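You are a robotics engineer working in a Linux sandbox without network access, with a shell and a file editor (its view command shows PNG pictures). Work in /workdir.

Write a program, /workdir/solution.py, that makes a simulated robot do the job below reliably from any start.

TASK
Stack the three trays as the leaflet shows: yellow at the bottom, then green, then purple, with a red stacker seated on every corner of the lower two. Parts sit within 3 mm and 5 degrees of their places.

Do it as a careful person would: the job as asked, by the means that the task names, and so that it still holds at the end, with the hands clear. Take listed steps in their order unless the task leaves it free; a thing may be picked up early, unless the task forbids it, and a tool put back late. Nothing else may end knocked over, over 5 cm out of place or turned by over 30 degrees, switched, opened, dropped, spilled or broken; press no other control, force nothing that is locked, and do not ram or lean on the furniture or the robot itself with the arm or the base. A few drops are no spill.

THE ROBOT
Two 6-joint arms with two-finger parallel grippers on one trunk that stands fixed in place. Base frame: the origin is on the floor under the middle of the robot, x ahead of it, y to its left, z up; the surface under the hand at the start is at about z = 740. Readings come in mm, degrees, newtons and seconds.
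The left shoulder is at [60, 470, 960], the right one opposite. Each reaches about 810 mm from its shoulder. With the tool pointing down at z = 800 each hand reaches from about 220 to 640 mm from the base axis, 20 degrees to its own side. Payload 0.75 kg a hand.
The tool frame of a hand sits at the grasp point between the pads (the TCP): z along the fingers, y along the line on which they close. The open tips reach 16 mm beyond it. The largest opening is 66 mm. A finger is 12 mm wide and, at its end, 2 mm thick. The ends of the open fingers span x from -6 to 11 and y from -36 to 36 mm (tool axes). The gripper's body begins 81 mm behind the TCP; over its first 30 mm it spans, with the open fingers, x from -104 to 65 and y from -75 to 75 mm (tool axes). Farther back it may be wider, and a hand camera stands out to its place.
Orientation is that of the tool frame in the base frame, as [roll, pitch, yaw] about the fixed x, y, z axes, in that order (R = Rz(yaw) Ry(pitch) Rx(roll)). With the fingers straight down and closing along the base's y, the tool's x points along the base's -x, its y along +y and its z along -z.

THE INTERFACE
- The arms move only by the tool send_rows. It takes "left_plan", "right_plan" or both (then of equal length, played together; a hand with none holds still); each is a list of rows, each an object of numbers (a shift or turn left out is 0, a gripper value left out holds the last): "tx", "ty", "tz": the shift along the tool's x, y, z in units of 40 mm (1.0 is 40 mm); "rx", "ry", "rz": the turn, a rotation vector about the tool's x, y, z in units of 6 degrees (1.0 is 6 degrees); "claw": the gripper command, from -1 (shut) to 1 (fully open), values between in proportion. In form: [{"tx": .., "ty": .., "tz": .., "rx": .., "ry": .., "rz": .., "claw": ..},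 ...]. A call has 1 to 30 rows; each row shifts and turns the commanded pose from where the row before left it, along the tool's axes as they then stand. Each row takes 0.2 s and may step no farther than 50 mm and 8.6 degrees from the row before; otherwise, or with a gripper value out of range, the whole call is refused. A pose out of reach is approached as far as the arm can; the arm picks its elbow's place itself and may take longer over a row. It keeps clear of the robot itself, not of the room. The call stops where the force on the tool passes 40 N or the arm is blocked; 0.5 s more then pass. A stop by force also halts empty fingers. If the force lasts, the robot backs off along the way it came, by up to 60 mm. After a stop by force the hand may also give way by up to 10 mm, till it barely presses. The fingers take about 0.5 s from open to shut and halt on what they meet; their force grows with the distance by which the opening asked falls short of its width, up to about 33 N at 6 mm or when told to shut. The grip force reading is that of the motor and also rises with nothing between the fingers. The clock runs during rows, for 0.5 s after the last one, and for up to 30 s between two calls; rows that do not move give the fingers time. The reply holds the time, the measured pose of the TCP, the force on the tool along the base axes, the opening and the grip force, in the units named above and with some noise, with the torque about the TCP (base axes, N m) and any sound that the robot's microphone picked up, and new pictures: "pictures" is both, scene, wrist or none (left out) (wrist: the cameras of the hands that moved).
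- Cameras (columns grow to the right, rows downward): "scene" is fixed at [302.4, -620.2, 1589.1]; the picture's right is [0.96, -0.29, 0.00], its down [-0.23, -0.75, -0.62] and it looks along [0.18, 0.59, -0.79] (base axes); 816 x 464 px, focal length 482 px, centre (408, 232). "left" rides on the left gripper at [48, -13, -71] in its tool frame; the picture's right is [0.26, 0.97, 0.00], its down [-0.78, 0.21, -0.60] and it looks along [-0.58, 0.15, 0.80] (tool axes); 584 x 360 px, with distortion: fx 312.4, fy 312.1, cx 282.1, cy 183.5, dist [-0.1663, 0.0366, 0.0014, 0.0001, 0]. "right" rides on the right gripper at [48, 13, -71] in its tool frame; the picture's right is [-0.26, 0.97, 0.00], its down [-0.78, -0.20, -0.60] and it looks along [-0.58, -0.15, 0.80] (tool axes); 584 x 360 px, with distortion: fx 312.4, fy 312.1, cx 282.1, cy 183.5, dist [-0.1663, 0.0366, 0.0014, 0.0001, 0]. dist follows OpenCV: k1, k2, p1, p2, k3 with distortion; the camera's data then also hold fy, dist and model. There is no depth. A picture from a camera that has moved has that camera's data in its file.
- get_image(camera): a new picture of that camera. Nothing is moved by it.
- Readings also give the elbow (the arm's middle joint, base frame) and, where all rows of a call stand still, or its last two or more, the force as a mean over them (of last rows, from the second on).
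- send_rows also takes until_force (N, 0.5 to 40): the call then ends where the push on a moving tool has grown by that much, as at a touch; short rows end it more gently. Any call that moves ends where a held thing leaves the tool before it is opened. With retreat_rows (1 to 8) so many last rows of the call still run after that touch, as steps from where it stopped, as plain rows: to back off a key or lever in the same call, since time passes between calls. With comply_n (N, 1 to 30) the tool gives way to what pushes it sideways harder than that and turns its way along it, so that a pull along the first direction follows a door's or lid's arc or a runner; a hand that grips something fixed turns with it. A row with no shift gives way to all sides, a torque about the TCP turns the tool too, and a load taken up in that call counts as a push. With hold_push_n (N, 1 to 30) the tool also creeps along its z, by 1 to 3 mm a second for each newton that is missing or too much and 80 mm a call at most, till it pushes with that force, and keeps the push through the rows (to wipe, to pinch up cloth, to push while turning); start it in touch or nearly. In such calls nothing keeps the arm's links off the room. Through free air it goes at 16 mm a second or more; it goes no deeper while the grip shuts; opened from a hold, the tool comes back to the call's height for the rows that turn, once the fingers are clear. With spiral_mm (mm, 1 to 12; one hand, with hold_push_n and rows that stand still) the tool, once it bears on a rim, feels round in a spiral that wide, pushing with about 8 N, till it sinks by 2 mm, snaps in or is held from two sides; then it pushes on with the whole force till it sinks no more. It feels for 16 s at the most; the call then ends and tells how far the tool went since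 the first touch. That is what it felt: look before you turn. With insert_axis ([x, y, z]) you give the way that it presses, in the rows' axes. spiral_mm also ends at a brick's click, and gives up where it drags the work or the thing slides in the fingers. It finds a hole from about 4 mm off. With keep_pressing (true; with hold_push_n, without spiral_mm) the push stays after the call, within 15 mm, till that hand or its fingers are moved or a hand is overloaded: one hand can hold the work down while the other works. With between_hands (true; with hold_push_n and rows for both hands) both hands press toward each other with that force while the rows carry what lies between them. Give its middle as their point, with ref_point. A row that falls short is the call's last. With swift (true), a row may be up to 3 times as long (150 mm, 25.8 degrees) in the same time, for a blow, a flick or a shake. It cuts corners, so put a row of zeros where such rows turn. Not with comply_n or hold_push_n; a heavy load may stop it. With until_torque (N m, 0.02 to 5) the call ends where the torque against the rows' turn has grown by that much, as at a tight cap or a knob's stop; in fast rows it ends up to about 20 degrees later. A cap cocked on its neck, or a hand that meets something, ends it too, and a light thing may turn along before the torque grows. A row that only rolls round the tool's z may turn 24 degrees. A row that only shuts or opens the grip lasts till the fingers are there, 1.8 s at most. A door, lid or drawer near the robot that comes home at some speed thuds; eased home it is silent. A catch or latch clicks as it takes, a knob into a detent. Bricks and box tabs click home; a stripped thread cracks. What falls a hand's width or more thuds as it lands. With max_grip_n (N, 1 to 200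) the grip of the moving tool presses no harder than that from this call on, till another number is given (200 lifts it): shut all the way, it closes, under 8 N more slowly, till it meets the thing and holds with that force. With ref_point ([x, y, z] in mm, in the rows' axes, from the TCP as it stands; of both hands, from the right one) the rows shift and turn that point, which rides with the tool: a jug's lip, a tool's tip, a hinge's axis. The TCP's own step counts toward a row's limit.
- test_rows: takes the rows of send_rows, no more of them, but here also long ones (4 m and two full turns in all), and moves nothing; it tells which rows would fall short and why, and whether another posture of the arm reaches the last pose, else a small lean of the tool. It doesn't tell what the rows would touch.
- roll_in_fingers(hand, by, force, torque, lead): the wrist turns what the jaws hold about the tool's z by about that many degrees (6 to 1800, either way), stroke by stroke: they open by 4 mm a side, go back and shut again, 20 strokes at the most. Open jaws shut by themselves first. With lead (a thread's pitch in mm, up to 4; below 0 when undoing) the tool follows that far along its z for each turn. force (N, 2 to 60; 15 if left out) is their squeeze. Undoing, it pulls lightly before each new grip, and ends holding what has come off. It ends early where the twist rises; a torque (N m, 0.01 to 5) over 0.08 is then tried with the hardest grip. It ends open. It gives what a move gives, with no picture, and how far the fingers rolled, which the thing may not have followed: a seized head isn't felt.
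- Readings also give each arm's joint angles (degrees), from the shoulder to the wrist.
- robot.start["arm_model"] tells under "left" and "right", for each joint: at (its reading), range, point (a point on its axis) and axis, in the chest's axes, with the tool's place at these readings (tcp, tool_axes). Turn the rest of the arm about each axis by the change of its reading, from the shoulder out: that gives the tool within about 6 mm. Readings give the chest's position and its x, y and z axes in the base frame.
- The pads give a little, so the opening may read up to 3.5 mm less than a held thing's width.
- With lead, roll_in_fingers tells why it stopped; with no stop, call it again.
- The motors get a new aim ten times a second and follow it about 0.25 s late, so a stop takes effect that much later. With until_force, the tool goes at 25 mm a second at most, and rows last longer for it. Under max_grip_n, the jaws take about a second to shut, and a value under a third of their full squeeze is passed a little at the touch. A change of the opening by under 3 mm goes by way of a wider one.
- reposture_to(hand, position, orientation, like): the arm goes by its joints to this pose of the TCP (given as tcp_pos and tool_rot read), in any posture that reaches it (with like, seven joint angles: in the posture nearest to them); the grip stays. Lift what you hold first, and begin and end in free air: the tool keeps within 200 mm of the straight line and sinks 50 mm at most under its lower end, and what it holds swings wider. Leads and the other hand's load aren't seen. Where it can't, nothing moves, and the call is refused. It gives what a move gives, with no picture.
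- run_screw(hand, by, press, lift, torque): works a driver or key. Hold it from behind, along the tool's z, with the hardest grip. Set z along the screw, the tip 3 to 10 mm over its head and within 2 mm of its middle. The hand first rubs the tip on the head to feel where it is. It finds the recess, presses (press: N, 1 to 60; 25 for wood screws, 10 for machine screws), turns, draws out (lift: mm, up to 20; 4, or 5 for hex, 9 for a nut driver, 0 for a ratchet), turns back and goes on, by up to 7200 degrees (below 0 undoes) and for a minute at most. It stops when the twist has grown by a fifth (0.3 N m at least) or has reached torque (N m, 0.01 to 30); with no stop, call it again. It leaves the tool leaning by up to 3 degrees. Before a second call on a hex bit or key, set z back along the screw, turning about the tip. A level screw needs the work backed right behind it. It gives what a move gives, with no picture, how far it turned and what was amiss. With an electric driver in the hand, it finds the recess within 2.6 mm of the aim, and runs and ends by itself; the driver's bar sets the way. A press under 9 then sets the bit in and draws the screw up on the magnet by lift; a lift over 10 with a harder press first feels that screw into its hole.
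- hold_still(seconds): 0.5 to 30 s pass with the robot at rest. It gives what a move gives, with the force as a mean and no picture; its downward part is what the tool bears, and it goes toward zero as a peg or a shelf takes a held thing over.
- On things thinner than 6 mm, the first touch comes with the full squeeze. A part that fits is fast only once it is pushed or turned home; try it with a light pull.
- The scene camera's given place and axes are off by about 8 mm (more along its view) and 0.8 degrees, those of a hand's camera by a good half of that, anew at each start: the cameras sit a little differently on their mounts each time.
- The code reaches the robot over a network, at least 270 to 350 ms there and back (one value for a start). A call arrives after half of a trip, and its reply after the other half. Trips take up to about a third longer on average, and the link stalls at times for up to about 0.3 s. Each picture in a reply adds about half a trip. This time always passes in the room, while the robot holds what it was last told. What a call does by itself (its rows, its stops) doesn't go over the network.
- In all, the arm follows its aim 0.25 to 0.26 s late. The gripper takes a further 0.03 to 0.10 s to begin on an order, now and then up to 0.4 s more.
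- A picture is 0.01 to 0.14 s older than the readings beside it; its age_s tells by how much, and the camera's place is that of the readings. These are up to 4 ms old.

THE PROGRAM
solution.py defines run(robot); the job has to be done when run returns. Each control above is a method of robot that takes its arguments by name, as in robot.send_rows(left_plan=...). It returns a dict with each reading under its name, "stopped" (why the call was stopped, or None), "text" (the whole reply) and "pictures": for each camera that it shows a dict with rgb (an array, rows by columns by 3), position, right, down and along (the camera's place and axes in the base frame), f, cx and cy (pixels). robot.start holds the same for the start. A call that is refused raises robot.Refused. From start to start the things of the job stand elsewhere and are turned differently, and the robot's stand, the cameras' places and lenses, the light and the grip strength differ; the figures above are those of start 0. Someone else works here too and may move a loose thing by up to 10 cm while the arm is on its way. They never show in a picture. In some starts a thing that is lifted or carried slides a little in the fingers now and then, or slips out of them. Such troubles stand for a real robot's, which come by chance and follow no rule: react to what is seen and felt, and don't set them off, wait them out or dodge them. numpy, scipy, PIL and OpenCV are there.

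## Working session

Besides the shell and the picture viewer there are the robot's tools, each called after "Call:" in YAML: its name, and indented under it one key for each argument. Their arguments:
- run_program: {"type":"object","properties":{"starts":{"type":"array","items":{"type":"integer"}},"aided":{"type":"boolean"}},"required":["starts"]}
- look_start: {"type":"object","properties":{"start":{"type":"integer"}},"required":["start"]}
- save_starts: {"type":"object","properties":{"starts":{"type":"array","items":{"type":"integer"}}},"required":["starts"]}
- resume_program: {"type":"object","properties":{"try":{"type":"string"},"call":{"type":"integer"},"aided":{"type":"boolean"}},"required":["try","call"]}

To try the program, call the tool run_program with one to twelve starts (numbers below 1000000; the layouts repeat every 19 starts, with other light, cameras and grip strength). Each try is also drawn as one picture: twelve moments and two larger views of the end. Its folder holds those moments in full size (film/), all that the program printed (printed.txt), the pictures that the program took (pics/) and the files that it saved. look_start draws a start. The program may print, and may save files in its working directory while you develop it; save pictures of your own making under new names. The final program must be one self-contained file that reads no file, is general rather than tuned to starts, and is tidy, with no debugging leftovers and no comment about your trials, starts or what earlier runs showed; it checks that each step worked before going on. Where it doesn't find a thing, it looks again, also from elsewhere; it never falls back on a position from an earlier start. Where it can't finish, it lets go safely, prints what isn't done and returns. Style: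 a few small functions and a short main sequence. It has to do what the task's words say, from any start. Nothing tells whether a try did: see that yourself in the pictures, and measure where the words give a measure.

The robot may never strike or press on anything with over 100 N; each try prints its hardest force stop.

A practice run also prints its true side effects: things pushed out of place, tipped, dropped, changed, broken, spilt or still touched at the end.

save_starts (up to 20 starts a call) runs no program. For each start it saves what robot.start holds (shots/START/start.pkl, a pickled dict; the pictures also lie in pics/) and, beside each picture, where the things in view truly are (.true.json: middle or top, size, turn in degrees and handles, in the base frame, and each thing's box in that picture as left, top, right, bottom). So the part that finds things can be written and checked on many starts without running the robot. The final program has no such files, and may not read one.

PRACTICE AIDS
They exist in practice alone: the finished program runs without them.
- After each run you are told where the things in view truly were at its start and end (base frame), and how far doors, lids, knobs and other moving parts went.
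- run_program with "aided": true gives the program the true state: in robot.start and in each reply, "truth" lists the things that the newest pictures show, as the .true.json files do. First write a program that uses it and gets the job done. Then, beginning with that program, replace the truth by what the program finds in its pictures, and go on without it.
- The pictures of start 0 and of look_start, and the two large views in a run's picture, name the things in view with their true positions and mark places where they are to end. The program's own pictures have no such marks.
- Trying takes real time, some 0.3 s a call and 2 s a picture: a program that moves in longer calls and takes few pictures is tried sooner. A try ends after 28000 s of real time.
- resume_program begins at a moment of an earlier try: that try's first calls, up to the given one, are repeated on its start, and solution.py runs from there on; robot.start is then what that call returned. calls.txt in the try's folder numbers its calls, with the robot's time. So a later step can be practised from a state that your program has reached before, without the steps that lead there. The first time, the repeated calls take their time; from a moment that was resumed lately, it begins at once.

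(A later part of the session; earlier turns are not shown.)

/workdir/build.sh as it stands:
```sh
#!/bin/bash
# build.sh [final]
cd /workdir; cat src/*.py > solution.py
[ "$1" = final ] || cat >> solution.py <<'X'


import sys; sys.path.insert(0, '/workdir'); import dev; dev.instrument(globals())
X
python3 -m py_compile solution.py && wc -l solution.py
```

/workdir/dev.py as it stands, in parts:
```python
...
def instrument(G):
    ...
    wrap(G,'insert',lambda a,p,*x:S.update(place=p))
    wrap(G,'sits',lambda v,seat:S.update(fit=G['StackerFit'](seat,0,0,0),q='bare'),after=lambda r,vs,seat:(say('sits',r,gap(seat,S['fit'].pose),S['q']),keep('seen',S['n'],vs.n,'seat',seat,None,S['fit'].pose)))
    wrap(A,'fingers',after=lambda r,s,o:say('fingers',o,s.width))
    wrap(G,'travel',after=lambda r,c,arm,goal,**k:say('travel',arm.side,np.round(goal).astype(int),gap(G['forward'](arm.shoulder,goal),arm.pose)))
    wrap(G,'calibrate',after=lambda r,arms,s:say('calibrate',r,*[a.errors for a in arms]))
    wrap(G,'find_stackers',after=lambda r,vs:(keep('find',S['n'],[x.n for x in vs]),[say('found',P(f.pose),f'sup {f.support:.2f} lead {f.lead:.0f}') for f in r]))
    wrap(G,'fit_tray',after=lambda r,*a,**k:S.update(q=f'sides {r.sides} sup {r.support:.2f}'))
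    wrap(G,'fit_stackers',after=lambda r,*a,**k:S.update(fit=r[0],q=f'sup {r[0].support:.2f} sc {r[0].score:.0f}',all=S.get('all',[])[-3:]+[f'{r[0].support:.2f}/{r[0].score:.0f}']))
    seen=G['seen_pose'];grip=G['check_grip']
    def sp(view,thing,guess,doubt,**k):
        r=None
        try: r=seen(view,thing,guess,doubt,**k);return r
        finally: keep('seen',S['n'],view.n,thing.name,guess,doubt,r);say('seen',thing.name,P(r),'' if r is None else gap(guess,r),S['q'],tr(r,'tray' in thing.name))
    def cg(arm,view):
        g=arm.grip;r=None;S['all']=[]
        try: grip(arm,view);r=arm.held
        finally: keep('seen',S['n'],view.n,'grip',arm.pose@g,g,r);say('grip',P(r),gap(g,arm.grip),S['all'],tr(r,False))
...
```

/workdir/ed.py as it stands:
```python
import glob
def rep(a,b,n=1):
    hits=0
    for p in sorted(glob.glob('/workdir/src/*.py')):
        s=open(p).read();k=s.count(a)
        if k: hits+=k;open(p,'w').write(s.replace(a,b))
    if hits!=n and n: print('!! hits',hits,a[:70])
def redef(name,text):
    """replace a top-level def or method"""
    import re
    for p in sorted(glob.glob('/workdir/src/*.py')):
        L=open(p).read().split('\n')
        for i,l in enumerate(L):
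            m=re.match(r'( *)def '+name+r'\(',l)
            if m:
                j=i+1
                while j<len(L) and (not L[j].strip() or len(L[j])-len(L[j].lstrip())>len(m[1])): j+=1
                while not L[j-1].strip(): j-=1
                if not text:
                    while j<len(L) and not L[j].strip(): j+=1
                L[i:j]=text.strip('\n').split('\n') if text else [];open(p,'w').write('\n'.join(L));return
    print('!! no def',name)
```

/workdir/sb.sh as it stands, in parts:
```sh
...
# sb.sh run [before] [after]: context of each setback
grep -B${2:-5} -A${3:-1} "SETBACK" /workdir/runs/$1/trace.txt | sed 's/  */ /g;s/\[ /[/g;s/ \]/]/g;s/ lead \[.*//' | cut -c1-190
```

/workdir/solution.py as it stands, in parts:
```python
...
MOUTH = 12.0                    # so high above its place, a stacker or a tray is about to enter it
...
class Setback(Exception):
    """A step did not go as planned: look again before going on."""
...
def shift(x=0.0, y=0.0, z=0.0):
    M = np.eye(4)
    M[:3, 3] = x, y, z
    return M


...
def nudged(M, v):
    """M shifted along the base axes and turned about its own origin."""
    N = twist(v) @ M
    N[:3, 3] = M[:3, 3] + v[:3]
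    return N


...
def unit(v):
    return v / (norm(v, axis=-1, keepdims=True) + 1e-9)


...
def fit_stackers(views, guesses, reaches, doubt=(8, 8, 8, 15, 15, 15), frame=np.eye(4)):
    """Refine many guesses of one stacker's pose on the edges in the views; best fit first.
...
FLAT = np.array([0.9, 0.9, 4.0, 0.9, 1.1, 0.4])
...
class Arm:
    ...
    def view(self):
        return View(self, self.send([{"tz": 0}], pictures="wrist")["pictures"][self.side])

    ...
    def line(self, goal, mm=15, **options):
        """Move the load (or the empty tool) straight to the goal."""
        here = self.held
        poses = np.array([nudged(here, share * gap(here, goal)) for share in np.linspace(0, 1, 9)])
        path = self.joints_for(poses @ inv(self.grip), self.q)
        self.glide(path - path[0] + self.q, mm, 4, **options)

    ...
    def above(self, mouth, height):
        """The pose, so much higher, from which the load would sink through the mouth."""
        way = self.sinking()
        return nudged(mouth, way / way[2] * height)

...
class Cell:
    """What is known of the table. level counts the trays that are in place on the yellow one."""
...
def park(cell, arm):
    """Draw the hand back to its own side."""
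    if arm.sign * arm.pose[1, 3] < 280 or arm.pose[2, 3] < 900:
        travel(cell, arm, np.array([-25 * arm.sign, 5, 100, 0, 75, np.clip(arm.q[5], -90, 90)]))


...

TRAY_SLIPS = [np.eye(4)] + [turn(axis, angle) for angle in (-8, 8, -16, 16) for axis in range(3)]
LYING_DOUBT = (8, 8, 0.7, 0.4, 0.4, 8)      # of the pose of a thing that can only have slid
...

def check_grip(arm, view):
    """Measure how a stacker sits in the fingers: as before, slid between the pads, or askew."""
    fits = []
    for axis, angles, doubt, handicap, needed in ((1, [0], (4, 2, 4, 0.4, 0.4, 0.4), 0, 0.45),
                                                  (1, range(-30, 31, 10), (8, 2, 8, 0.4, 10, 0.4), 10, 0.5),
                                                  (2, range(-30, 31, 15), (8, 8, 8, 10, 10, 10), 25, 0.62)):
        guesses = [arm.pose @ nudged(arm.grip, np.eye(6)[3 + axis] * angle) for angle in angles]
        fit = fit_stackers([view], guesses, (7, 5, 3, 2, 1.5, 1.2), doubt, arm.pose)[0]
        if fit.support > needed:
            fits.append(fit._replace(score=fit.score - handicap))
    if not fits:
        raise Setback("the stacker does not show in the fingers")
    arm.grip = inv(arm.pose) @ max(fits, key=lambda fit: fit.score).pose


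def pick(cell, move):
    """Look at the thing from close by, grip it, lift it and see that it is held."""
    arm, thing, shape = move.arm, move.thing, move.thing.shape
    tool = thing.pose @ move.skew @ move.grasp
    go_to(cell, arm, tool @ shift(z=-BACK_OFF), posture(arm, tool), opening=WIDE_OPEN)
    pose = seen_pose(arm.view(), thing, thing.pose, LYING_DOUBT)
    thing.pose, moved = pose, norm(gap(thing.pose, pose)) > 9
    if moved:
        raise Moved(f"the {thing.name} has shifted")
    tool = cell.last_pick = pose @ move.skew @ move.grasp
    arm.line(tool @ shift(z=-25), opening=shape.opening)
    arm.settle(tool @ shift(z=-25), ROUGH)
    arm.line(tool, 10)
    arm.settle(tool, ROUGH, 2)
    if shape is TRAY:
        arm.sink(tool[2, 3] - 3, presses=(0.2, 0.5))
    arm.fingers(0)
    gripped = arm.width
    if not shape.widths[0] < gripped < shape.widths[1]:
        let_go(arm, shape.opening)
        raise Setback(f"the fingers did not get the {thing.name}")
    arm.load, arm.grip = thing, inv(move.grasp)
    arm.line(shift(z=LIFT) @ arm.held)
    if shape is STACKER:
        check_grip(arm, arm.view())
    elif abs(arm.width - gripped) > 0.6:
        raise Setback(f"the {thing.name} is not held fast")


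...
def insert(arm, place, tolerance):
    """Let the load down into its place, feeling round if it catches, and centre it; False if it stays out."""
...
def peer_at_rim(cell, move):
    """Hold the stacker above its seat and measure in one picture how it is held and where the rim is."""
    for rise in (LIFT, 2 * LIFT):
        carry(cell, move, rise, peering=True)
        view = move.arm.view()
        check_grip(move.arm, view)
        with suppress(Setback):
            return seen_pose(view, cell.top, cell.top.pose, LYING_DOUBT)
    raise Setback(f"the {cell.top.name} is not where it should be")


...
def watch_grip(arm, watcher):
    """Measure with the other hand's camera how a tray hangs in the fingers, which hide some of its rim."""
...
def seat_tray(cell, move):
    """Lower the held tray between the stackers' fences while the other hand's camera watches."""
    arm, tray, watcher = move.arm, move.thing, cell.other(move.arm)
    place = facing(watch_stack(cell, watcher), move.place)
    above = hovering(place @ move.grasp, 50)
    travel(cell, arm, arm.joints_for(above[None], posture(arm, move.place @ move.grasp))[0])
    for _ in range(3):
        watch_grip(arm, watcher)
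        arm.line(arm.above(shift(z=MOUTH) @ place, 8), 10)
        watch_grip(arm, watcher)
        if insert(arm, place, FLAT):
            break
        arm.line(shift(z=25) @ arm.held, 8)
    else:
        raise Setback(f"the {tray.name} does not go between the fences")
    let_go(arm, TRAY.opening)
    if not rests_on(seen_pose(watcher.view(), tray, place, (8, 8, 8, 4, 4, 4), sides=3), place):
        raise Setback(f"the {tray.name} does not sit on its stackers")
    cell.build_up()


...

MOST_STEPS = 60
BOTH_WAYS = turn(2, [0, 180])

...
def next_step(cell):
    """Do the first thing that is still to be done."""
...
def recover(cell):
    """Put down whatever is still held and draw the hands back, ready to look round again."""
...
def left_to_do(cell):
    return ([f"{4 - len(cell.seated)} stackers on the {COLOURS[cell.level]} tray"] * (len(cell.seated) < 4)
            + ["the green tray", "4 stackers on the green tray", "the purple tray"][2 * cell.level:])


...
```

```bash
cd /workdir && python3 - <<'X'
from ed import *
redef('check_grip','''
def check_grip(move, view):
    """Measure how a stacker sits in the fingers: as planned, turned between the pads, or askew."""
    arm, planned = move.arm, inv(move.grasp)
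    planned[:3, 3] = arm.grip[:3, 3]
    turned = [nudged(arm.grip, [0, 0, 0, 0, angle, 0]) for angle in range(-30, 31, 10)]
    askew = [nudged(arm.grip, [0, 0, 0, 0, 0, angle]) for angle in range(-30, 31, 15)]
    fits = []
    for grips, doubt, handicap, needed in (([planned], (4, 2, 4, 0.4, 0.4, 0.4), 0, 0.45),
                                           (turned, (8, 2, 8, 0.4, 10, 0.4), 20, 0.5),
                                           (askew, (8, 8, 8, 10, 10, 10), 35, 0.62)):
        fit = fit_stackers([view], arm.pose @ grips, (7, 5, 3, 2, 1.5, 1.2), doubt, arm.pose)[0]
        if fit.support > needed:
            fits.append(fit._replace(score=fit.score - handicap))
    if not fits:
        raise Setback("the stacker does not show in the fingers")
    arm.grip = inv(arm.pose) @ max(fits, key=lambda fit: fit.score).pose
''')
rep('check_grip(arm, arm.view())','check_grip(move, arm.view())',2)
rep('check_grip(move.arm, view)','check_grip(move, view)')
rep('check_grip(arm, view)','check_grip(move, view)')
rep('''    for _ in range(3):
        watch_grip(arm, watcher)
        arm.line(arm.above(shift(z=MOUTH) @ place, 8), 10)
        watch_grip(arm, watcher)
        if insert(arm, place, FLAT):''','''    aim = shift(*TRAY_DRAG * unit(place[:2, 3] - arm.shoulder[:2])) @ place
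    for _ in range(3):
        watch_grip(arm, watcher)
        arm.line(arm.above(shift(z=MOUTH) @ aim, 8), 10)
        watch_grip(arm, watcher)
        if insert(arm, aim, FLAT):''')
rep('''TRAY_SLIPS = ''','''TRAY_DRAG = 0.8                             # so far a sinking tray is drawn toward the shoulder
TRAY_SLIPS = ''')
redef('run','''
def attempt(cell):
    """Take the next step; after a setback, make ready to try again and give False."""
    try:
        next_step(cell)
    except Moved as change:
        print("Planning anew:", change)
    except Setback as setback:
        print("Setback:", setback)
        recover(cell)
        return False
    return True


def run(robot):
    cv2.setNumThreads(1)
    cell, setbacks = Cell(robot), 0
    for _ in range(MOST_STEPS):
        setbacks = 0 if attempt(cell) else setbacks + 1
        if cell.level == 2 or setbacks == MOST_SETBACKS_IN_A_ROW:
            break
    for arm in cell.arms:
        with suppress(Setback):
            park(cell, arm)
    if cell.level == 2:
        print("The trays are stacked.")
    else:
        print("Not in place:", ", ".join(left_to_do(cell)))
''')
rep('MOST_STEPS = 60\n','MOST_STEPS, MOST_SETBACKS_IN_A_ROW = 60, 7\n')
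s=open('dev.py').read()
s=s.replace("    def cg(arm,view):\n        g=arm.grip","    def cg(move,view):\n        arm=move.arm;g=arm.grip").replace("try: grip(arm,view)","try: grip(move,view)")
open('dev.py','w').write(s)
X
./build.sh; python3 -m pyflakes solution.py 2>&1 | head; rm -rf runs/024_start{33,38,54}/pics/[1-9]*
```

```text
1551 solution.py
python3.13: No module named pyflakes
```

Call:
run_program:
  starts: [33,38,54,136,112,140,117,114,176,162]
  aided: true

```text
start 33: the program ran to its end; ended at 782 s after 408 calls; force stops 0; side effects: none; picture: runs/029_start33/film.png
truly, at the start (base frame, mm): egg tray middle [559.0, -19.0, 755.0], turned -92.0 degrees; pea soup tray middle [563.0, 278.0, 765.0], turned -96.0 degrees; berry puree tray middle [388.0, 297.0, 765.0], turned -96.0 degrees; corner stacker middle [369.0, -151.0, 757.0], turned -54.0 degrees; corner stacker middle [376.0, -305.0, 776.0], turned 23.0 degrees; corner stacker middle [432.0, -408.0, 776.0], turned -54.0 degrees; corner stacker middle [491.0, -234.0, 776.0], turned 180.0 degrees; corner stacker middle [482.0, -462.0, 757.0], turned 114.0 degrees; corner stacker middle [655.0, -191.0, 757.0], turned 117.0 degrees; corner stacker middle [650.0, -258.0, 757.0], turned -60.0 degrees; corner stacker middle [646.0, -373.0, 761.0], turned -34.0 degrees; stacker board middle [491.0, -306.0, 747.0], turned -90.0 degrees; green mat middle [559.0, -19.0, 742.0], turned -92.0 degrees; tray board middle [475.0, 287.0, 747.0], turned -96.0 degrees
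truly, at the end (base frame, mm): egg tray middle [507.0, -9.0, 755.0], turned -92.0 degrees; pea soup tray middle [506.0, -8.0, 799.0], turned -92.0 degrees; berry puree tray middle [505.0, -7.0, 843.0], turned -93.0 degrees; corner stacker middle [564.0, -117.0, 821.0], turned 88.0 degrees; corner stacker middle [440.0, -114.0, 777.0], turned -2.0 degrees; corner stacker middle [573.0, 96.0, 777.0], turned 178.0 degrees; corner stacker middle [572.0, 97.0, 821.0], turned 177.0 degrees; corner stacker middle [439.0, -113.0, 821.0], turned -3.0 degrees; corner stacker middle [448.0, 102.0, 821.0], turned -93.0 degrees; corner stacker middle [449.0, 101.0, 777.0], turned -92.0 degrees; tray board middle [475.0, 287.0, 747.0], turned -96.0 degrees; stacker board middle [491.0, -306.0, 747.0], turned -90.0 degrees; green mat middle [559.0, -19.0, 742.0], turned -92.0 degrees
The trays are stacked.
t 781.7 calls 408

start 38: the program ran to its end; ended at 762 s after 395 calls; force stops 0; side effects: none; picture: runs/029_start38/film.png
truly, at the start (base frame, mm): egg tray middle [539.0, -68.0, 755.0], turned -166.0 degrees; pea soup tray middle [614.0, 280.0, 765.0], turned -99.0 degrees; berry puree tray middle [440.0, 308.0, 765.0], turned -99.0 degrees; corner stacker middle [356.0, -290.0, 761.0], turned -38.0 degrees; corner stacker middle [518.0, -349.0, 776.0], turned 131.0 degrees; corner stacker middle [460.0, -403.0, 776.0], turned 78.0 degrees; corner stacker middle [538.0, -280.0, 776.0], turned -163.0 degrees; corner stacker middle [581.0, -418.0, 776.0], turned 107.0 degrees; corner stacker middle [607.0, -259.0, 776.0], turned -73.0 degrees; corner stacker middle [648.0, -307.0, 776.0], turned -49.0 degrees; corner stacker middle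 [668.0, -386.0, 776.0], turned -119.0 degrees; green mat middle [568.0, -24.0, 742.0], turned -92.0 degrees; stacker board middle [560.0, -349.0, 747.0], turned -73.0 degrees; tray board middle [527.0, 294.0, 747.0], turned -99.0 degrees
truly, at the end (base frame, mm): egg tray middle [521.0, -7.0, 755.0], turned -92.0 degrees; pea soup tray middle [520.0, -7.0, 799.0], turned -92.0 degrees; berry puree tray middle [519.0, -6.0, 843.0], turned -92.0 degrees; corner stacker middle [577.0, -117.0, 821.0], turned 88.0 degrees; corner stacker middle [454.0, -112.0, 777.0], turned -2.0 degrees; corner stacker middle [463.0, 103.0, 777.0], turned -92.0 degrees; corner stacker middle [588.0, 98.0, 777.0], turned 178.0 degrees; corner stacker middle [462.0, 103.0, 821.0], turned -92.0 degrees; corner stacker middle [453.0, -112.0, 821.0], turned -2.0 degrees; corner stacker middle [586.0, 98.0, 821.0], turned 178.0 degrees; tray board middle [527.0, 294.0, 747.0], turned -99.0 degrees; stacker board middle [560.0, -349.0, 747.0], turned -73.0 degrees; green mat middle [568.0, -24.0, 742.0], turned -92.0 degrees
Setback: the stacker is not where it should be
The trays are stacked.
t 761.4 calls 395

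start 54: the program ran to its end; ended at 864 s after 436 calls; force stops 0; side effects: none; picture: runs/029_start54/film.png
truly, at the start (base frame, mm): egg tray middle [550.0, 15.0, 755.0], turned -89.0 degrees; pea soup tray middle [612.0, 302.0, 765.0], turned -92.0 degrees; berry puree tray middle [436.0, 307.0, 765.0], turned -92.0 degrees; corner stacker middle [397.0, -109.0, 761.0], turned 51.0 degrees; corner stacker middle [478.0, -243.0, 776.0], turned 159.0 degrees; corner stacker middle [384.0, -356.0, 757.0], turned -74.0 degrees; corner stacker middle [578.0, -195.0, 776.0], turned -9.0 degrees; corner stacker middle [550.0, -340.0, 776.0], turned -49.0 degrees; corner stacker middle [678.0, -147.0, 757.0], turned -51.0 degrees; corner stacker middle [663.0, -273.0, 776.0], turned 22.0 degrees; corner stacker middle [624.0, -372.0, 776.0], turned -98.0 degrees; stacker board middle [563.0, -291.0, 747.0], turned -98.0 degrees; green mat middle [550.0, 15.0, 742.0], turned -89.0 degrees
truly, at the end (base frame, mm): egg tray middle [513.0, 8.0, 755.0], turned -90.0 degrees; pea soup tray middle [513.0, 9.0, 799.0], turned -90.0 degrees; berry puree tray middle [513.0, 9.0, 843.0], turned -90.0 degrees; corner stacker middle [576.0, -99.0, 777.0], turned 91.0 degrees; corner stacker middle [451.0, -100.0, 777.0], turned 0.0 degrees; corner stacker middle [451.0, -99.0, 821.0], turned 0.0 degrees; corner stacker middle [576.0, -98.0, 821.0], turned 90.0 degrees; corner stacker middle [574.0, 116.0, 777.0], turned -180.0 degrees; corner stacker middle [450.0, 116.0, 821.0], turned -90.0 degrees; corner stacker middle [575.0, 117.0, 821.0], turned -180.0 degrees; corner stacker middle [450.0, 115.0, 777.0], turned -90.0 degrees; tray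 board middle [524.0, 305.0, 747.0], turned -92.0 degrees; stacker board middle [563.0, -291.0, 747.0], turned -98.0 degrees; green mat middle [550.0, 15.0, 742.0], turned -89.0 degrees
Setback: the stacker is not where it should be
The trays are stacked.
t 864.2 calls 436

start 136: the program ran to its end; ended at 728 s after 399 calls; force stops 0; side effects: none; picture: runs/029_start136/film.png
truly, at the start (base frame, mm): egg tray middle [514.0, 77.0, 755.0], turned -178.0 degrees; pea soup tray middle [580.0, 367.0, 765.0], turned -92.0 degrees; berry puree tray middle [404.0, 396.0, 765.0], turned 86.0 degrees; corner stacker middle [341.0, -101.0, 761.0], turned 123.0 degrees; corner stacker middle [333.0, -269.0, 776.0], turned 84.0 degrees; corner stacker middle [395.0, -304.0, 776.0], turned -174.0 degrees; corner stacker middle [417.0, -170.0, 776.0], turned -91.0 degrees; corner stacker middle [447.0, -326.0, 776.0], turned 88.0 degrees; corner stacker middle [474.0, -144.0, 776.0], turned 10.0 degrees; corner stacker middle [472.0, -231.0, 776.0], turned 103.0 degrees; corner stacker middle [614.0, -276.0, 757.0], turned -165.0 degrees; green mat middle [513.0, 38.0, 742.0], turned -97.0 degrees; stacker board middle [449.0, -254.0, 747.0], turned -92.0 degrees; tray board middle [492.0, 370.0, 747.0], turned -92.0 degrees
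truly, at the end (base frame, mm): egg tray middle [481.0, 16.0, 755.0], turned -95.0 degrees; pea soup tray middle [480.0, 16.0, 799.0], turned -95.0 degrees; berry puree tray middle [480.0, 17.0, 843.0], turned 85.0 degrees; corner stacker middle [552.0, 118.0, 777.0], turned 175.0 degrees; corner stacker middle [408.0, -86.0, 821.0], turned -5.0 degrees; corner stacker middle [533.0, -97.0, 821.0], turned 85.0 degrees; corner stacker middle [551.0, 118.0, 821.0], turned 175.0 degrees; corner stacker middle [427.0, 128.0, 777.0], turned -95.0 degrees; corner stacker middle [534.0, -97.0, 777.0], turned 85.0 degrees; corner stacker middle [409.0, -86.0, 777.0], turned -5.0 degrees; corner stacker middle [426.0, 128.0, 821.0], turned -95.0 degrees; stacker board middle [449.0, -254.0, 747.0], turned -92.0 degrees; tray board middle [492.0, 370.0, 747.0], turned -92.0 degrees; green mat middle [512.0, 38.0, 742.0], turned -97.0 degrees
The trays are stacked.
t 727.4 calls 399

start 112: the program ran to its end; ended at 779 s after 413 calls; force stops 0; side effects: none; picture: runs/029_start112/film.png
truly, at the start (base frame, mm): egg tray middle [468.0, 24.0, 755.0], turned -88.0 degrees; pea soup tray middle [514.0, 393.0, 765.0], turned -86.0 degrees; berry puree tray middle [343.0, 323.0, 765.0], turned -83.0 degrees; corner stacker middle [378.0, -138.0, 757.0], turned 35.0 degrees; corner stacker middle [285.0, -264.0, 761.0], turned -139.0 degrees; corner stacker middle [435.0, -303.0, 776.0], turned -43.0 degrees; corner stacker middle [488.0, -231.0, 776.0], turned 98.0 degrees; corner stacker middle [436.0, -445.0, 757.0], turned -20.0 degrees; corner stacker middle [515.0, -157.0, 761.0], turned -174.0 degrees; corner stacker middle [575.0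, -272.0, 776.0], turned -168.0 degrees; corner stacker middle [573.0, -375.0, 776.0], turned 62.0 degrees; green mat middle [468.0, 24.0, 742.0], turned -88.0 degrees; stacker board middle [471.0, -291.0, 747.0], turned -91.0 degrees; tray board middle [431.0, 333.0, 747.0], turned -83.0 degrees
truly, at the end (base frame, mm): egg tray middle [466.0, 25.0, 755.0], turned -88.0 degrees; pea soup tray middle [466.0, 25.0, 799.0], turned -88.0 degrees; berry puree tray middle [466.0, 25.0, 843.0], turned 92.0 degrees; corner stacker middle [525.0, 135.0, 777.0], turned -179.0 degrees; corner stacker middle [406.0, -84.0, 777.0], turned 2.0 degrees; corner stacker middle [531.0, -80.0, 777.0], turned 91.0 degrees; corner stacker middle [532.0, -81.0, 821.0], turned 92.0 degrees; corner stacker middle [400.0, 131.0, 821.0], turned -88.0 degrees; corner stacker middle [525.0, 134.0, 821.0], turned -178.0 degrees; corner stacker middle [407.0, -84.0, 821.0], turned 2.0 degrees; corner stacker middle [401.0, 131.0, 777.0], turned -88.0 degrees; tray board middle [431.0, 333.0, 747.0], turned -83.0 degrees; stacker board middle [471.0, -291.0, 747.0], turned -91.0 degrees; green mat middle [468.0, 24.0, 742.0], turned -88.0 degrees
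Setback: the purple tray is not held fast
The trays are stacked.
t 778.4 calls 413

start 140: the program ran to its end; ended at 1261 s after 666 calls; force stops 0; side effects: none; picture: runs/029_start140/film.png
truly, at the start (base frame, mm): egg tray middle [472.0, -96.0, 755.0], turned 171.0 degrees; pea soup tray middle [568.0, 298.0, 765.0], turned -85.0 degrees; berry puree tray middle [384.0, 355.0, 765.0], turned 100.0 degrees; corner stacker middle [414.0, -253.0, 776.0], turned -90.0 degrees; corner stacker middle [414.0, -318.0, 776.0], turned 99.0 degrees; corner stacker middle [461.0, -479.0, 761.0], turned -103.0 degrees; corner stacker middle [489.0, -225.0, 776.0], turned -176.0 degrees; corner stacker middle [486.0, -397.0, 776.0], turned 90.0 degrees; corner stacker middle [576.0, -230.0, 776.0], turned -128.0 degrees; corner stacker middle [561.0, -306.0, 776.0], turned 85.0 degrees; corner stacker middle [664.0, -363.0, 761.0], turned -108.0 degrees; green mat middle [509.0, -42.0, 742.0], turned -98.0 degrees; stacker board middle [486.0, -325.0, 747.0], turned -90.0 degrees; tray board middle [481.0, 290.0, 747.0], turned -85.0 degrees; stacking leaflet middle [784.0, -56.0, 873.0], turned -89.0 degrees
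truly, at the end (base frame, mm): egg tray middle [485.0, -21.0, 755.0], turned 86.0 degrees; pea soup tray middle [484.0, -21.0, 799.0], turned -94.0 degrees; berry puree tray middle [484.0, -21.0, 843.0], turned -94.0 degrees; corner stacker middle [415.0, -124.0, 777.0], turned -4.0 degrees; corner stacker middle [415.0, -124.0, 821.0], turned -4.0 degrees; corner stacker middle [429.0, 90.0, 821.0], turned -94.0 degrees; corner stacker middle [555.0, 83.0, 777.0], turned 176.0 degrees; corner stacker middle [430.0, 91.0, 777.0], turned -94.0 degrees; tray board middle [481.0, 290.0, 747.0], turned -85.0 degrees; stacker board middle [486.0, -325.0, 747.0], turned -90.0 degrees; green mat middle [509.0, -42.0, 742.0], turned -98.0 degrees
Setback: stopped in row 7 (right hand): the held thing left the tool; the commanded pose is now the measured one
Setback: stopped in row 12 (right hand): the held thing left the tool; the commanded pose is now the measured one
Setback: the yellow tray is not held fast
Setback: stopped in row 23 (left hand): the held thing left the tool; the commanded pose is now the measured one
Setback: stopped in row 20 (left hand): the held thing left the tool; the commanded pose is now the measured one
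The trays are stacked.
t 1260.9 calls 666

start 117: the program ran to its end; ended at 737 s after 388 calls; force stops 0; side effects: none; picture: runs/029_start117/film.png
truly, at the start (base frame, mm): egg tray middle [514.0, 77.0, 755.0], turned -178.0 degrees; pea soup tray middle [580.0, 367.0, 765.0], turned -92.0 degrees; berry puree tray middle [404.0, 396.0, 765.0], turned 86.0 degrees; corner stacker middle [341.0, -101.0, 761.0], turned 123.0 degrees; corner stacker middle [333.0, -269.0, 776.0], turned 84.0 degrees; corner stacker middle [395.0, -305.0, 776.0], turned -174.0 degrees; corner stacker middle [417.0, -171.0, 776.0], turned -91.0 degrees; corner stacker middle [447.0, -326.0, 776.0], turned 88.0 degrees; corner stacker middle [474.0, -144.0, 776.0], turned 10.0 degrees; corner stacker middle [472.0, -231.0, 776.0], turned 103.0 degrees; corner stacker middle [614.0, -276.0, 757.0], turned -165.0 degrees; green mat middle [513.0, 38.0, 742.0], turned -97.0 degrees; stacker board middle [449.0, -254.0, 747.0], turned -92.0 degrees; tray board middle [493.0, 369.0, 747.0], turned -92.0 degrees
truly, at the end (base frame, mm): egg tray middle [482.0, 15.0, 755.0], turned -94.0 degrees; pea soup tray middle [481.0, 16.0, 799.0], turned -94.0 degrees; berry puree tray middle [480.0, 17.0, 843.0], turned -94.0 degrees; corner stacker middle [410.0, -86.0, 821.0], turned -4.0 degrees; corner stacker middle [550.0, 119.0, 821.0], turned 176.0 degrees; corner stacker middle [552.0, 118.0, 777.0], turned 176.0 degrees; corner stacker middle [535.0, -96.0, 821.0], turned 86.0 degrees; corner stacker middle [427.0, 127.0, 777.0], turned -94.0 degrees; corner stacker middle [536.0, -96.0, 777.0], turned 86.0 degrees; corner stacker middle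 [411.0, -87.0, 777.0], turned -4.0 degrees; corner stacker middle [426.0, 128.0, 821.0], turned -94.0 degrees; stacker board middle [449.0, -254.0, 747.0], turned -92.0 degrees; tray board middle [493.0, 369.0, 747.0], turned -92.0 degrees; green mat middle [513.0, 38.0, 742.0], turned -97.0 degrees
The trays are stacked.
t 737.0 calls 388

start 114: the program ran to its end; ended at 925 s after 482 calls; force stops 1, the hardest at 46 N; side effects: none; picture: runs/029_start114/film.png
truly, at the start (base frame, mm): egg tray middle [539.0, -68.0, 755.0], turned -166.0 degrees; pea soup tray middle [614.0, 280.0, 765.0], turned -99.0 degrees; berry puree tray middle [440.0, 308.0, 765.0], turned -99.0 degrees; corner stacker middle [356.0, -290.0, 761.0], turned -38.0 degrees; corner stacker middle [518.0, -349.0, 776.0], turned 131.0 degrees; corner stacker middle [460.0, -403.0, 776.0], turned 78.0 degrees; corner stacker middle [538.0, -280.0, 776.0], turned -163.0 degrees; corner stacker middle [581.0, -418.0, 776.0], turned 107.0 degrees; corner stacker middle [607.0, -259.0, 776.0], turned -73.0 degrees; corner stacker middle [648.0, -307.0, 776.0], turned -49.0 degrees; corner stacker middle [668.0, -386.0, 776.0], turned -119.0 degrees; stacker board middle [560.0, -349.0, 747.0], turned -73.0 degrees; green mat middle [568.0, -23.0, 742.0], turned -92.0 degrees
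truly, at the end (base frame, mm): egg tray middle [518.0, -8.0, 755.0], turned -92.0 degrees; pea soup tray middle [518.0, -8.0, 799.0], turned -92.0 degrees; berry puree tray middle [518.0, -8.0, 843.0], turned 88.0 degrees; corner stacker middle [576.0, -117.0, 821.0], turned 88.0 degrees; corner stacker middle [577.0, -118.0, 777.0], turned 88.0 degrees; corner stacker middle [452.0, -114.0, 777.0], turned -2.0 degrees; corner stacker middle [459.0, 101.0, 777.0], turned -92.0 degrees; corner stacker middle [584.0, 97.0, 777.0], turned 178.0 degrees; corner stacker middle [459.0, 101.0, 821.0], turned -92.0 degrees; corner stacker middle [451.0, -114.0, 821.0], turned -2.0 degrees; corner stacker middle [584.0, 97.0, 821.0], turned 178.0 degrees; tray board middle [527.0, 294.0, 747.0], turned -99.0 degrees; stacker board middle [560.0, -349.0, 747.0], turned -73.0 degrees; green mat middle [568.0, -24.0, 742.0], turned -92.0 degrees
Setback: the stacker is not where it should be
Setback: stopped in row 1 (left hand): the force on the tool passed its limit at 46 N (the readings are from after the stop); the commanded pose is now the measured one
The trays are stacked.
t 924.5 calls 482

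start 176: the program ran to its end; ended at 770 s after 399 calls; force stops 1, the hardest at 42 N; side effects: none; picture: runs/029_start176/film.png
truly, at the start (base frame, mm): egg tray middle [470.0, 39.0, 755.0], turned -85.0 degrees; pea soup tray middle [518.0, 387.0, 765.0], turned -83.0 degrees; berry puree tray middle [343.0, 367.0, 765.0], turned -83.0 degrees; corner stacker middle [345.0, -107.0, 757.0], turned -10.0 degrees; corner stacker middle [348.0, -267.0, 776.0], turned 2.0 degrees; corner stacker middle [325.0, -354.0, 776.0], turned 77.0 degrees; corner stacker middle [417.0, -248.0, 776.0], turned -79.0 degrees; corner stacker middle [423.0, -337.0, 776.0], turned 92.0 degrees; corner stacker middle [562.0, -196.0, 761.0], turned -58.0 degrees; corner stacker middle [522.0, -300.0, 776.0], turned -80.0 degrees; corner stacker middle [526.0, -364.0, 776.0], turned -144.0 degrees; stacker board middle [420.0, -264.0, 747.0], turned -88.0 degrees; green mat middle [470.0, 39.0, 742.0], turned -85.0 degrees
truly, at the end (base frame, mm): egg tray middle [464.0, 18.0, 755.0], turned -86.0 degrees; pea soup tray middle [464.0, 18.0, 799.0], turned -86.0 degrees; berry puree tray middle [465.0, 19.0, 843.0], turned 94.0 degrees; corner stacker middle [394.0, 121.0, 821.0], turned -86.0 degrees; corner stacker middle [394.0, 121.0, 777.0], turned -86.0 degrees; corner stacker middle [409.0, -94.0, 777.0], turned 4.0 degrees; corner stacker middle [533.0, -85.0, 777.0], turned 94.0 degrees; corner stacker middle [518.0, 129.0, 777.0], turned -176.0 degrees; corner stacker middle [410.0, -93.0, 821.0], turned 4.0 degrees; corner stacker middle [534.0, -84.0, 821.0], turned 94.0 degrees; corner stacker middle [519.0, 130.0, 821.0],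 turned -176.0 degrees; stacker board middle [420.0, -264.0, 747.0], turned -88.0 degrees; tray board middle [430.0, 377.0, 747.0], turned -83.0 degrees; green mat middle [470.0, 39.0, 742.0], turned -85.0 degrees; stacking leaflet middle [754.0, 103.0, 873.0], turned -82.0 degrees
Setback: stopped in row 1 (left hand): the force on the tool passed its limit at 42 N (the readings are from after the stop); the commanded pose is now the measured one
The trays are stacked.
t 770.3 calls 399

start 162: the program ran to its end; ended at 780 s after 407 calls; force stops 0; side effects: none; picture: runs/029_start162/film.png
truly, at the start (base frame, mm): egg tray middle [509.0, -26.0, 755.0], turned -90.0 degrees; pea soup tray middle [611.0, 358.0, 765.0], turned -86.0 degrees; berry puree tray middle [393.0, 338.0, 765.0], turned 80.0 degrees; corner stacker middle [440.0, -177.0, 760.0], turned -17.0 degrees; corner stacker middle [373.0, -324.0, 776.0], turned -124.0 degrees; corner stacker middle [465.0, -374.0, 776.0], turned -5.0 degrees; corner stacker middle [486.0, -253.0, 776.0], turned 180.0 degrees; corner stacker middle [485.0, -475.0, 761.0], turned -66.0 degrees; corner stacker middle [556.0, -249.0, 776.0], turned 51.0 degrees; corner stacker middle [558.0, -325.0, 776.0], turned 0.0 degrees; corner stacker middle [640.0, -368.0, 761.0], turned -134.0 degrees; stacker board middle [486.0, -325.0, 747.0], turned -90.0 degrees; green mat middle [509.0, -26.0, 742.0], turned -90.0 degrees; tray board middle [483.0, 269.0, 747.0], turned -85.0 degrees
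truly, at the end (base frame, mm): egg tray middle [480.0, -3.0, 755.0], turned -89.0 degrees; pea soup tray middle [480.0, -3.0, 799.0], turned -89.0 degrees; berry puree tray middle [479.0, -2.0, 843.0], turned 91.0 degrees; corner stacker middle [416.0, 103.0, 777.0], turned -89.0 degrees; corner stacker middle [544.0, -109.0, 777.0], turned 91.0 degrees; corner stacker middle [419.0, -111.0, 821.0], turned 1.0 degrees; corner stacker middle [420.0, -112.0, 777.0], turned 1.0 degrees; corner stacker middle [544.0, -109.0, 821.0], turned 92.0 degrees; corner stacker middle [415.0, 104.0, 821.0], turned -89.0 degrees; corner stacker middle [541.0, 105.0, 777.0], turned -179.0 degrees; corner stacker middle [540.0, 106.0, 821.0], turned -179.0 degrees; stacker board middle [486.0, -325.0, 747.0], turned -90.0 degrees; tray board middle [483.0, 269.0, 747.0], turned -85.0 degrees; green mat middle [509.0, -26.0, 742.0], turned -90.0 degrees
Setback: stopped in row 19 (left hand): the held thing left the tool; the commanded pose is now the measured one
The trays are stacked.
t 779.9 calls 407
```

```bash
cd /workdir; cp -r src src_029; for s in 33 117; do echo == $s; awk '/SEAT_TRAY/,/seat_tray ok/' runs/029_start$s/trace.txt | grep -Ev 'sits|travel' | sed 's/  */ /g;s/\[ /[/g;s/ \]/]/g;s/ lead.*//' | cut -d' ' -f2,4- | cut -c1-150; done; for s in 114 176; do echo == $s; grep -B7 'passed its limit' runs/029_start$s/trace.txt | sed 's/  */ /g;s/\[ /[/g;s/ \]/]/g' | cut -c1-150; done
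```

```text
== 33
212 SEAT_TRAY
214 seen yellow tray [510.9 -3.4 764.7] y88.4 t0.2 [-1.8 0.7 0.8 0.4 0.3 0.3] sides 4 sup 0.98 | err [3.9 5.7 -0.3] y-92.0 t0
217 seen green tray [511.8 -5.1 855.8] y88.0 t1.5 [0.8 -1.5 -1. 0.7 1.5 -0.2] sides 4 sup 0.97 | err [4.6 6. -0.2] y-93.0 t1
218 line [0.3 -0.4 -1.2 -0.1 0.1 -0.3]
219 seen green tray [512.2 -5.2 827.7] y88.3 t0.6 [-0.4 0.2 0.1 0. 0.2 0.1] sides 4 sup 0.99 | err [4.3 5.7 -0.3] y-93.0 t1
220 sink [-2.2 2.3 1.4 0.6 0.6 -0.3]
221 step [-2. 1.3 -0.7 -0.1 -0.3 -0.2]
222 fingers 12 11.5
223 line [1.4 1.2 0.7 0. -0. 0.]
224 seen green tray [510.3 -2.4 809.] y88.2 t0.6 [-0.6 0.9 0.3 0.6 0.2 -0.2] sides 4 sup 0.95 | err [4.3 5.7 0.] y-93.0 t0
224 seat_tray ok
392 SEAT_TRAY
394 seen green tray [509.5 -1.9 808.9] y88.3 t0.4 [-3.2 2.2 1. 0.2 0.4 0.2] sides 4 sup 0.97 | err [3.4 6.2 -0.1] y-92.0 t0
398 seen purple tray [510. -3.4 899.9] y88.4 t1.6 [0.3 -1.8 -0.4 0.2 1.8 0.1] sides 4 sup 1.00 | err [3.8 5.6 0.9] y-93.0 t1
399 line [0.2 -0.8 -1.1 -0. 0. -0.3]
400 seen purple tray [510.2 -2.9 870.7] y87.8 t0.7 [-0.6 1. -1.1 0.2 -0.2 -0.1] sides 4 sup 1.00 | err [4.3 6.1 0.7] y-93.0 t1
401 step [-0.6 0.3 -0.6 -0.1 -0.5 -0.3]
402 sink [-2. 1.2 2.8 0.5 0.1 -0.1]
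403 step [-1.6 1.5 -2.4 0.1 0.1 -0.]
404 fingers 12 11.8
405 line [1.1 -0.4 2.6 -0.4 -0.4 -0.]
406 seen purple tray [508.7 -1. 852.7] y88.3 t0.5 [-0.8 0.9 -0.2 0.1 0.5 -0.] sides 4 sup 0.99 | err [3.6 6. -0.3] y-93.0 t0
406 seat_tray ok
== 117
209 SEAT_TRAY
211 seen yellow tray [486.9 21.9 764.4] y86.4 t0.4 [-3.3 1.7 -0.8 0.2 -0.2 0.3] sides 4 sup 0.97 | err [4.8 6.9 -0.6] y-94.0 t0
214 seen green tray [485.7 21.6 854.4] y86.3 t1.7 [-0.6 0.7 -2. 0.7 1.3 -0.1] sides 4 sup 0.90 | err [3.5 6.8 -0.6] y-94.0 t2
215 line [-0.6 0.9 -3.7 0.2 0.2 0.]
216 seen green tray [487.8 21.4 823.3] y86.6 t0.5 [0. 0.2 -1.4 0.5 0.8 0.1] sides 4 sup 0.92 | err [3.7 7.4 0.3] y-94.0 t0
217 sink [-2.4 2.6 0.5 1.1 1.5 0.1]
218 step [-2. 1.9 -0.5 -0.1 -0.1 0.1]
219 fingers 12 11.6
220 line [1.1 1.1 -1.5 0.3 -0.2 0.2]
221 seen green tray [485.7 22.7 808.] y86.5 t0.4 [-1.2 0.7 -0.4 -0.3 0.2 0.] sides 4 sup 1.00 | err [3.6 6.6 -1.] y-94.0 t0
221 seat_tray ok
372 SEAT_TRAY
374 seen green tray [484.9 22.8 808.2] y86.5 t0.3 [-5.3 2.5 -1. -0.1 0.3 0.4] sides 4 sup 0.97 | err [3.9 6.8 -0.8] y-94.0 t0
379 seen purple tray [484. 21.8 901.6] y-93.7 t1.6 [-0.9 0.3 -1.6 0.7 1.5 -0.1] sides 3 sup 0.98 | err [3.7 6.9 0.6] y-94.0 t1
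380 line [-0.3 -0.6 -1.1 0.1 0.4 0.]
381 seen purple tray [485.6 21.2 870.3] y-93.6 t0.8 [-0.1 0.3 -0.8 -0.1 -0.4 -0.1] sides 4 sup 0.91 | err [3.6 6.1 0.3] y-94.0 t1
382 sink [-2.3 1.2 0.9 0.6 0. -0.2]
383 step [-2.3 1.6 -1.4 0.1 -0. -0.1]
384 fingers 12 11.6
385 line [1. 1. -1. 0.1 -0. 0.2]
386 seen purple tray [483.6 23.3 852.8] y-93.5 t0.2 [-1.4 0.5 0.6 0.1 -0.2 -0.] sides 4 sup 1.00 | err [3.6 6.4 -0.2] y-94.0 t0
386 seat_tray ok
== 114
 406 775.1 travel left [-14 10 124 -22 46 100] [1.3 -1.7 -2.5 0.1 0.2 0.4]
 407 776.2 seen purple tray [443.1 306.1 774.8] y81.1 t0.9 [1.2 0.7 1. -0. -0.5 -0.2] sides 3 sup 1.00 | err [3.3 -1.9 -0.2] y-99.0 t0
 408 778.0 line [-0.6 0.1 -1.8 0.1 0.1 -0.5] lead [-0. -0.2 0.4 -0.6 -0.3 0.3]
 409 779.7 line [-0.1 0.3 2.7 -0. 0. 0.1] lead [-0.3 0.6 0.3 -0.6 -0.6 0.5]
 410 780.9 step [0.8 -0.1 2.6 -0.2 -0.3 0.1] lead [-0.3 1.1 0.3 -0.4 -0.8 0.4]
 411 781.9 step [1.5 -0.5 2.4 -0.3 -0.6 0.2] lead [-0.4 1.5 0.2 -0.1 -0.5 0.1]
 413 784.8 sink 5.4 lead [-0.3 1.5 0.2 0.1 -0.4 -0.1]
 414 786.0 STOPPED stopped in row 1 (left hand): the force on the tool passed its limit at 46 N (the readings are from after the stop); the commanded 
 415 787.2 SETBACK stopped in row 1 (left hand): the force on the tool passed its limit at 46 N (the readings are from after the stop); the commanded 
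== 176
 323 617.4 travel left [-20 -6 143 -11 39 72] [1.2 -0.2 2.5 -0.1 -0.4 -0.1]
 324 618.4 seen purple tray [356.3 365.3 776.4] y96.6 t0.7 [-0.1 1.2 0.5 0. -0.3 0.] sides 3 sup 1.00 | err [13.5 -1.6 1.4] y-83.0 t0
 325 620.3 line [-2.4 -0.4 -0.7 -0. 0. 0.] lead [0.1 0.4 -0.2 -0.3 0. 0.4]
 326 621.4 step [-2.7 0.1 -2. 0.1 0.2 -0.2] lead [0.2 0.1 -0.2 -0.3 -0.3 0.4]
 327 622.4 step [-1. -0. -0.8 -0.2 -0.3 -0.1] lead [0.2 -1.5 -0.3 -0.3 -0.1 0.1]
 328 624.1 line [0.4 1. 0.1 -0. -0.1 0.1] lead [-0.3 0.4 -0.7 -0.2 -0.1 0.]
 330 627.0 sink 2.9 lead [-0.3 1.4 -0.4 -0.5 -0.5 0.4]
 331 628.2 STOPPED stopped in row 1 (left hand): the force on the tool passed its limit at 42 N (the readings are from after the stop); the commanded 
 332 629.2 SETBACK stopped in row 1 (left hand): the force on the tool passed its limit at 42 N (the readings are from after the stop); the commanded 
```

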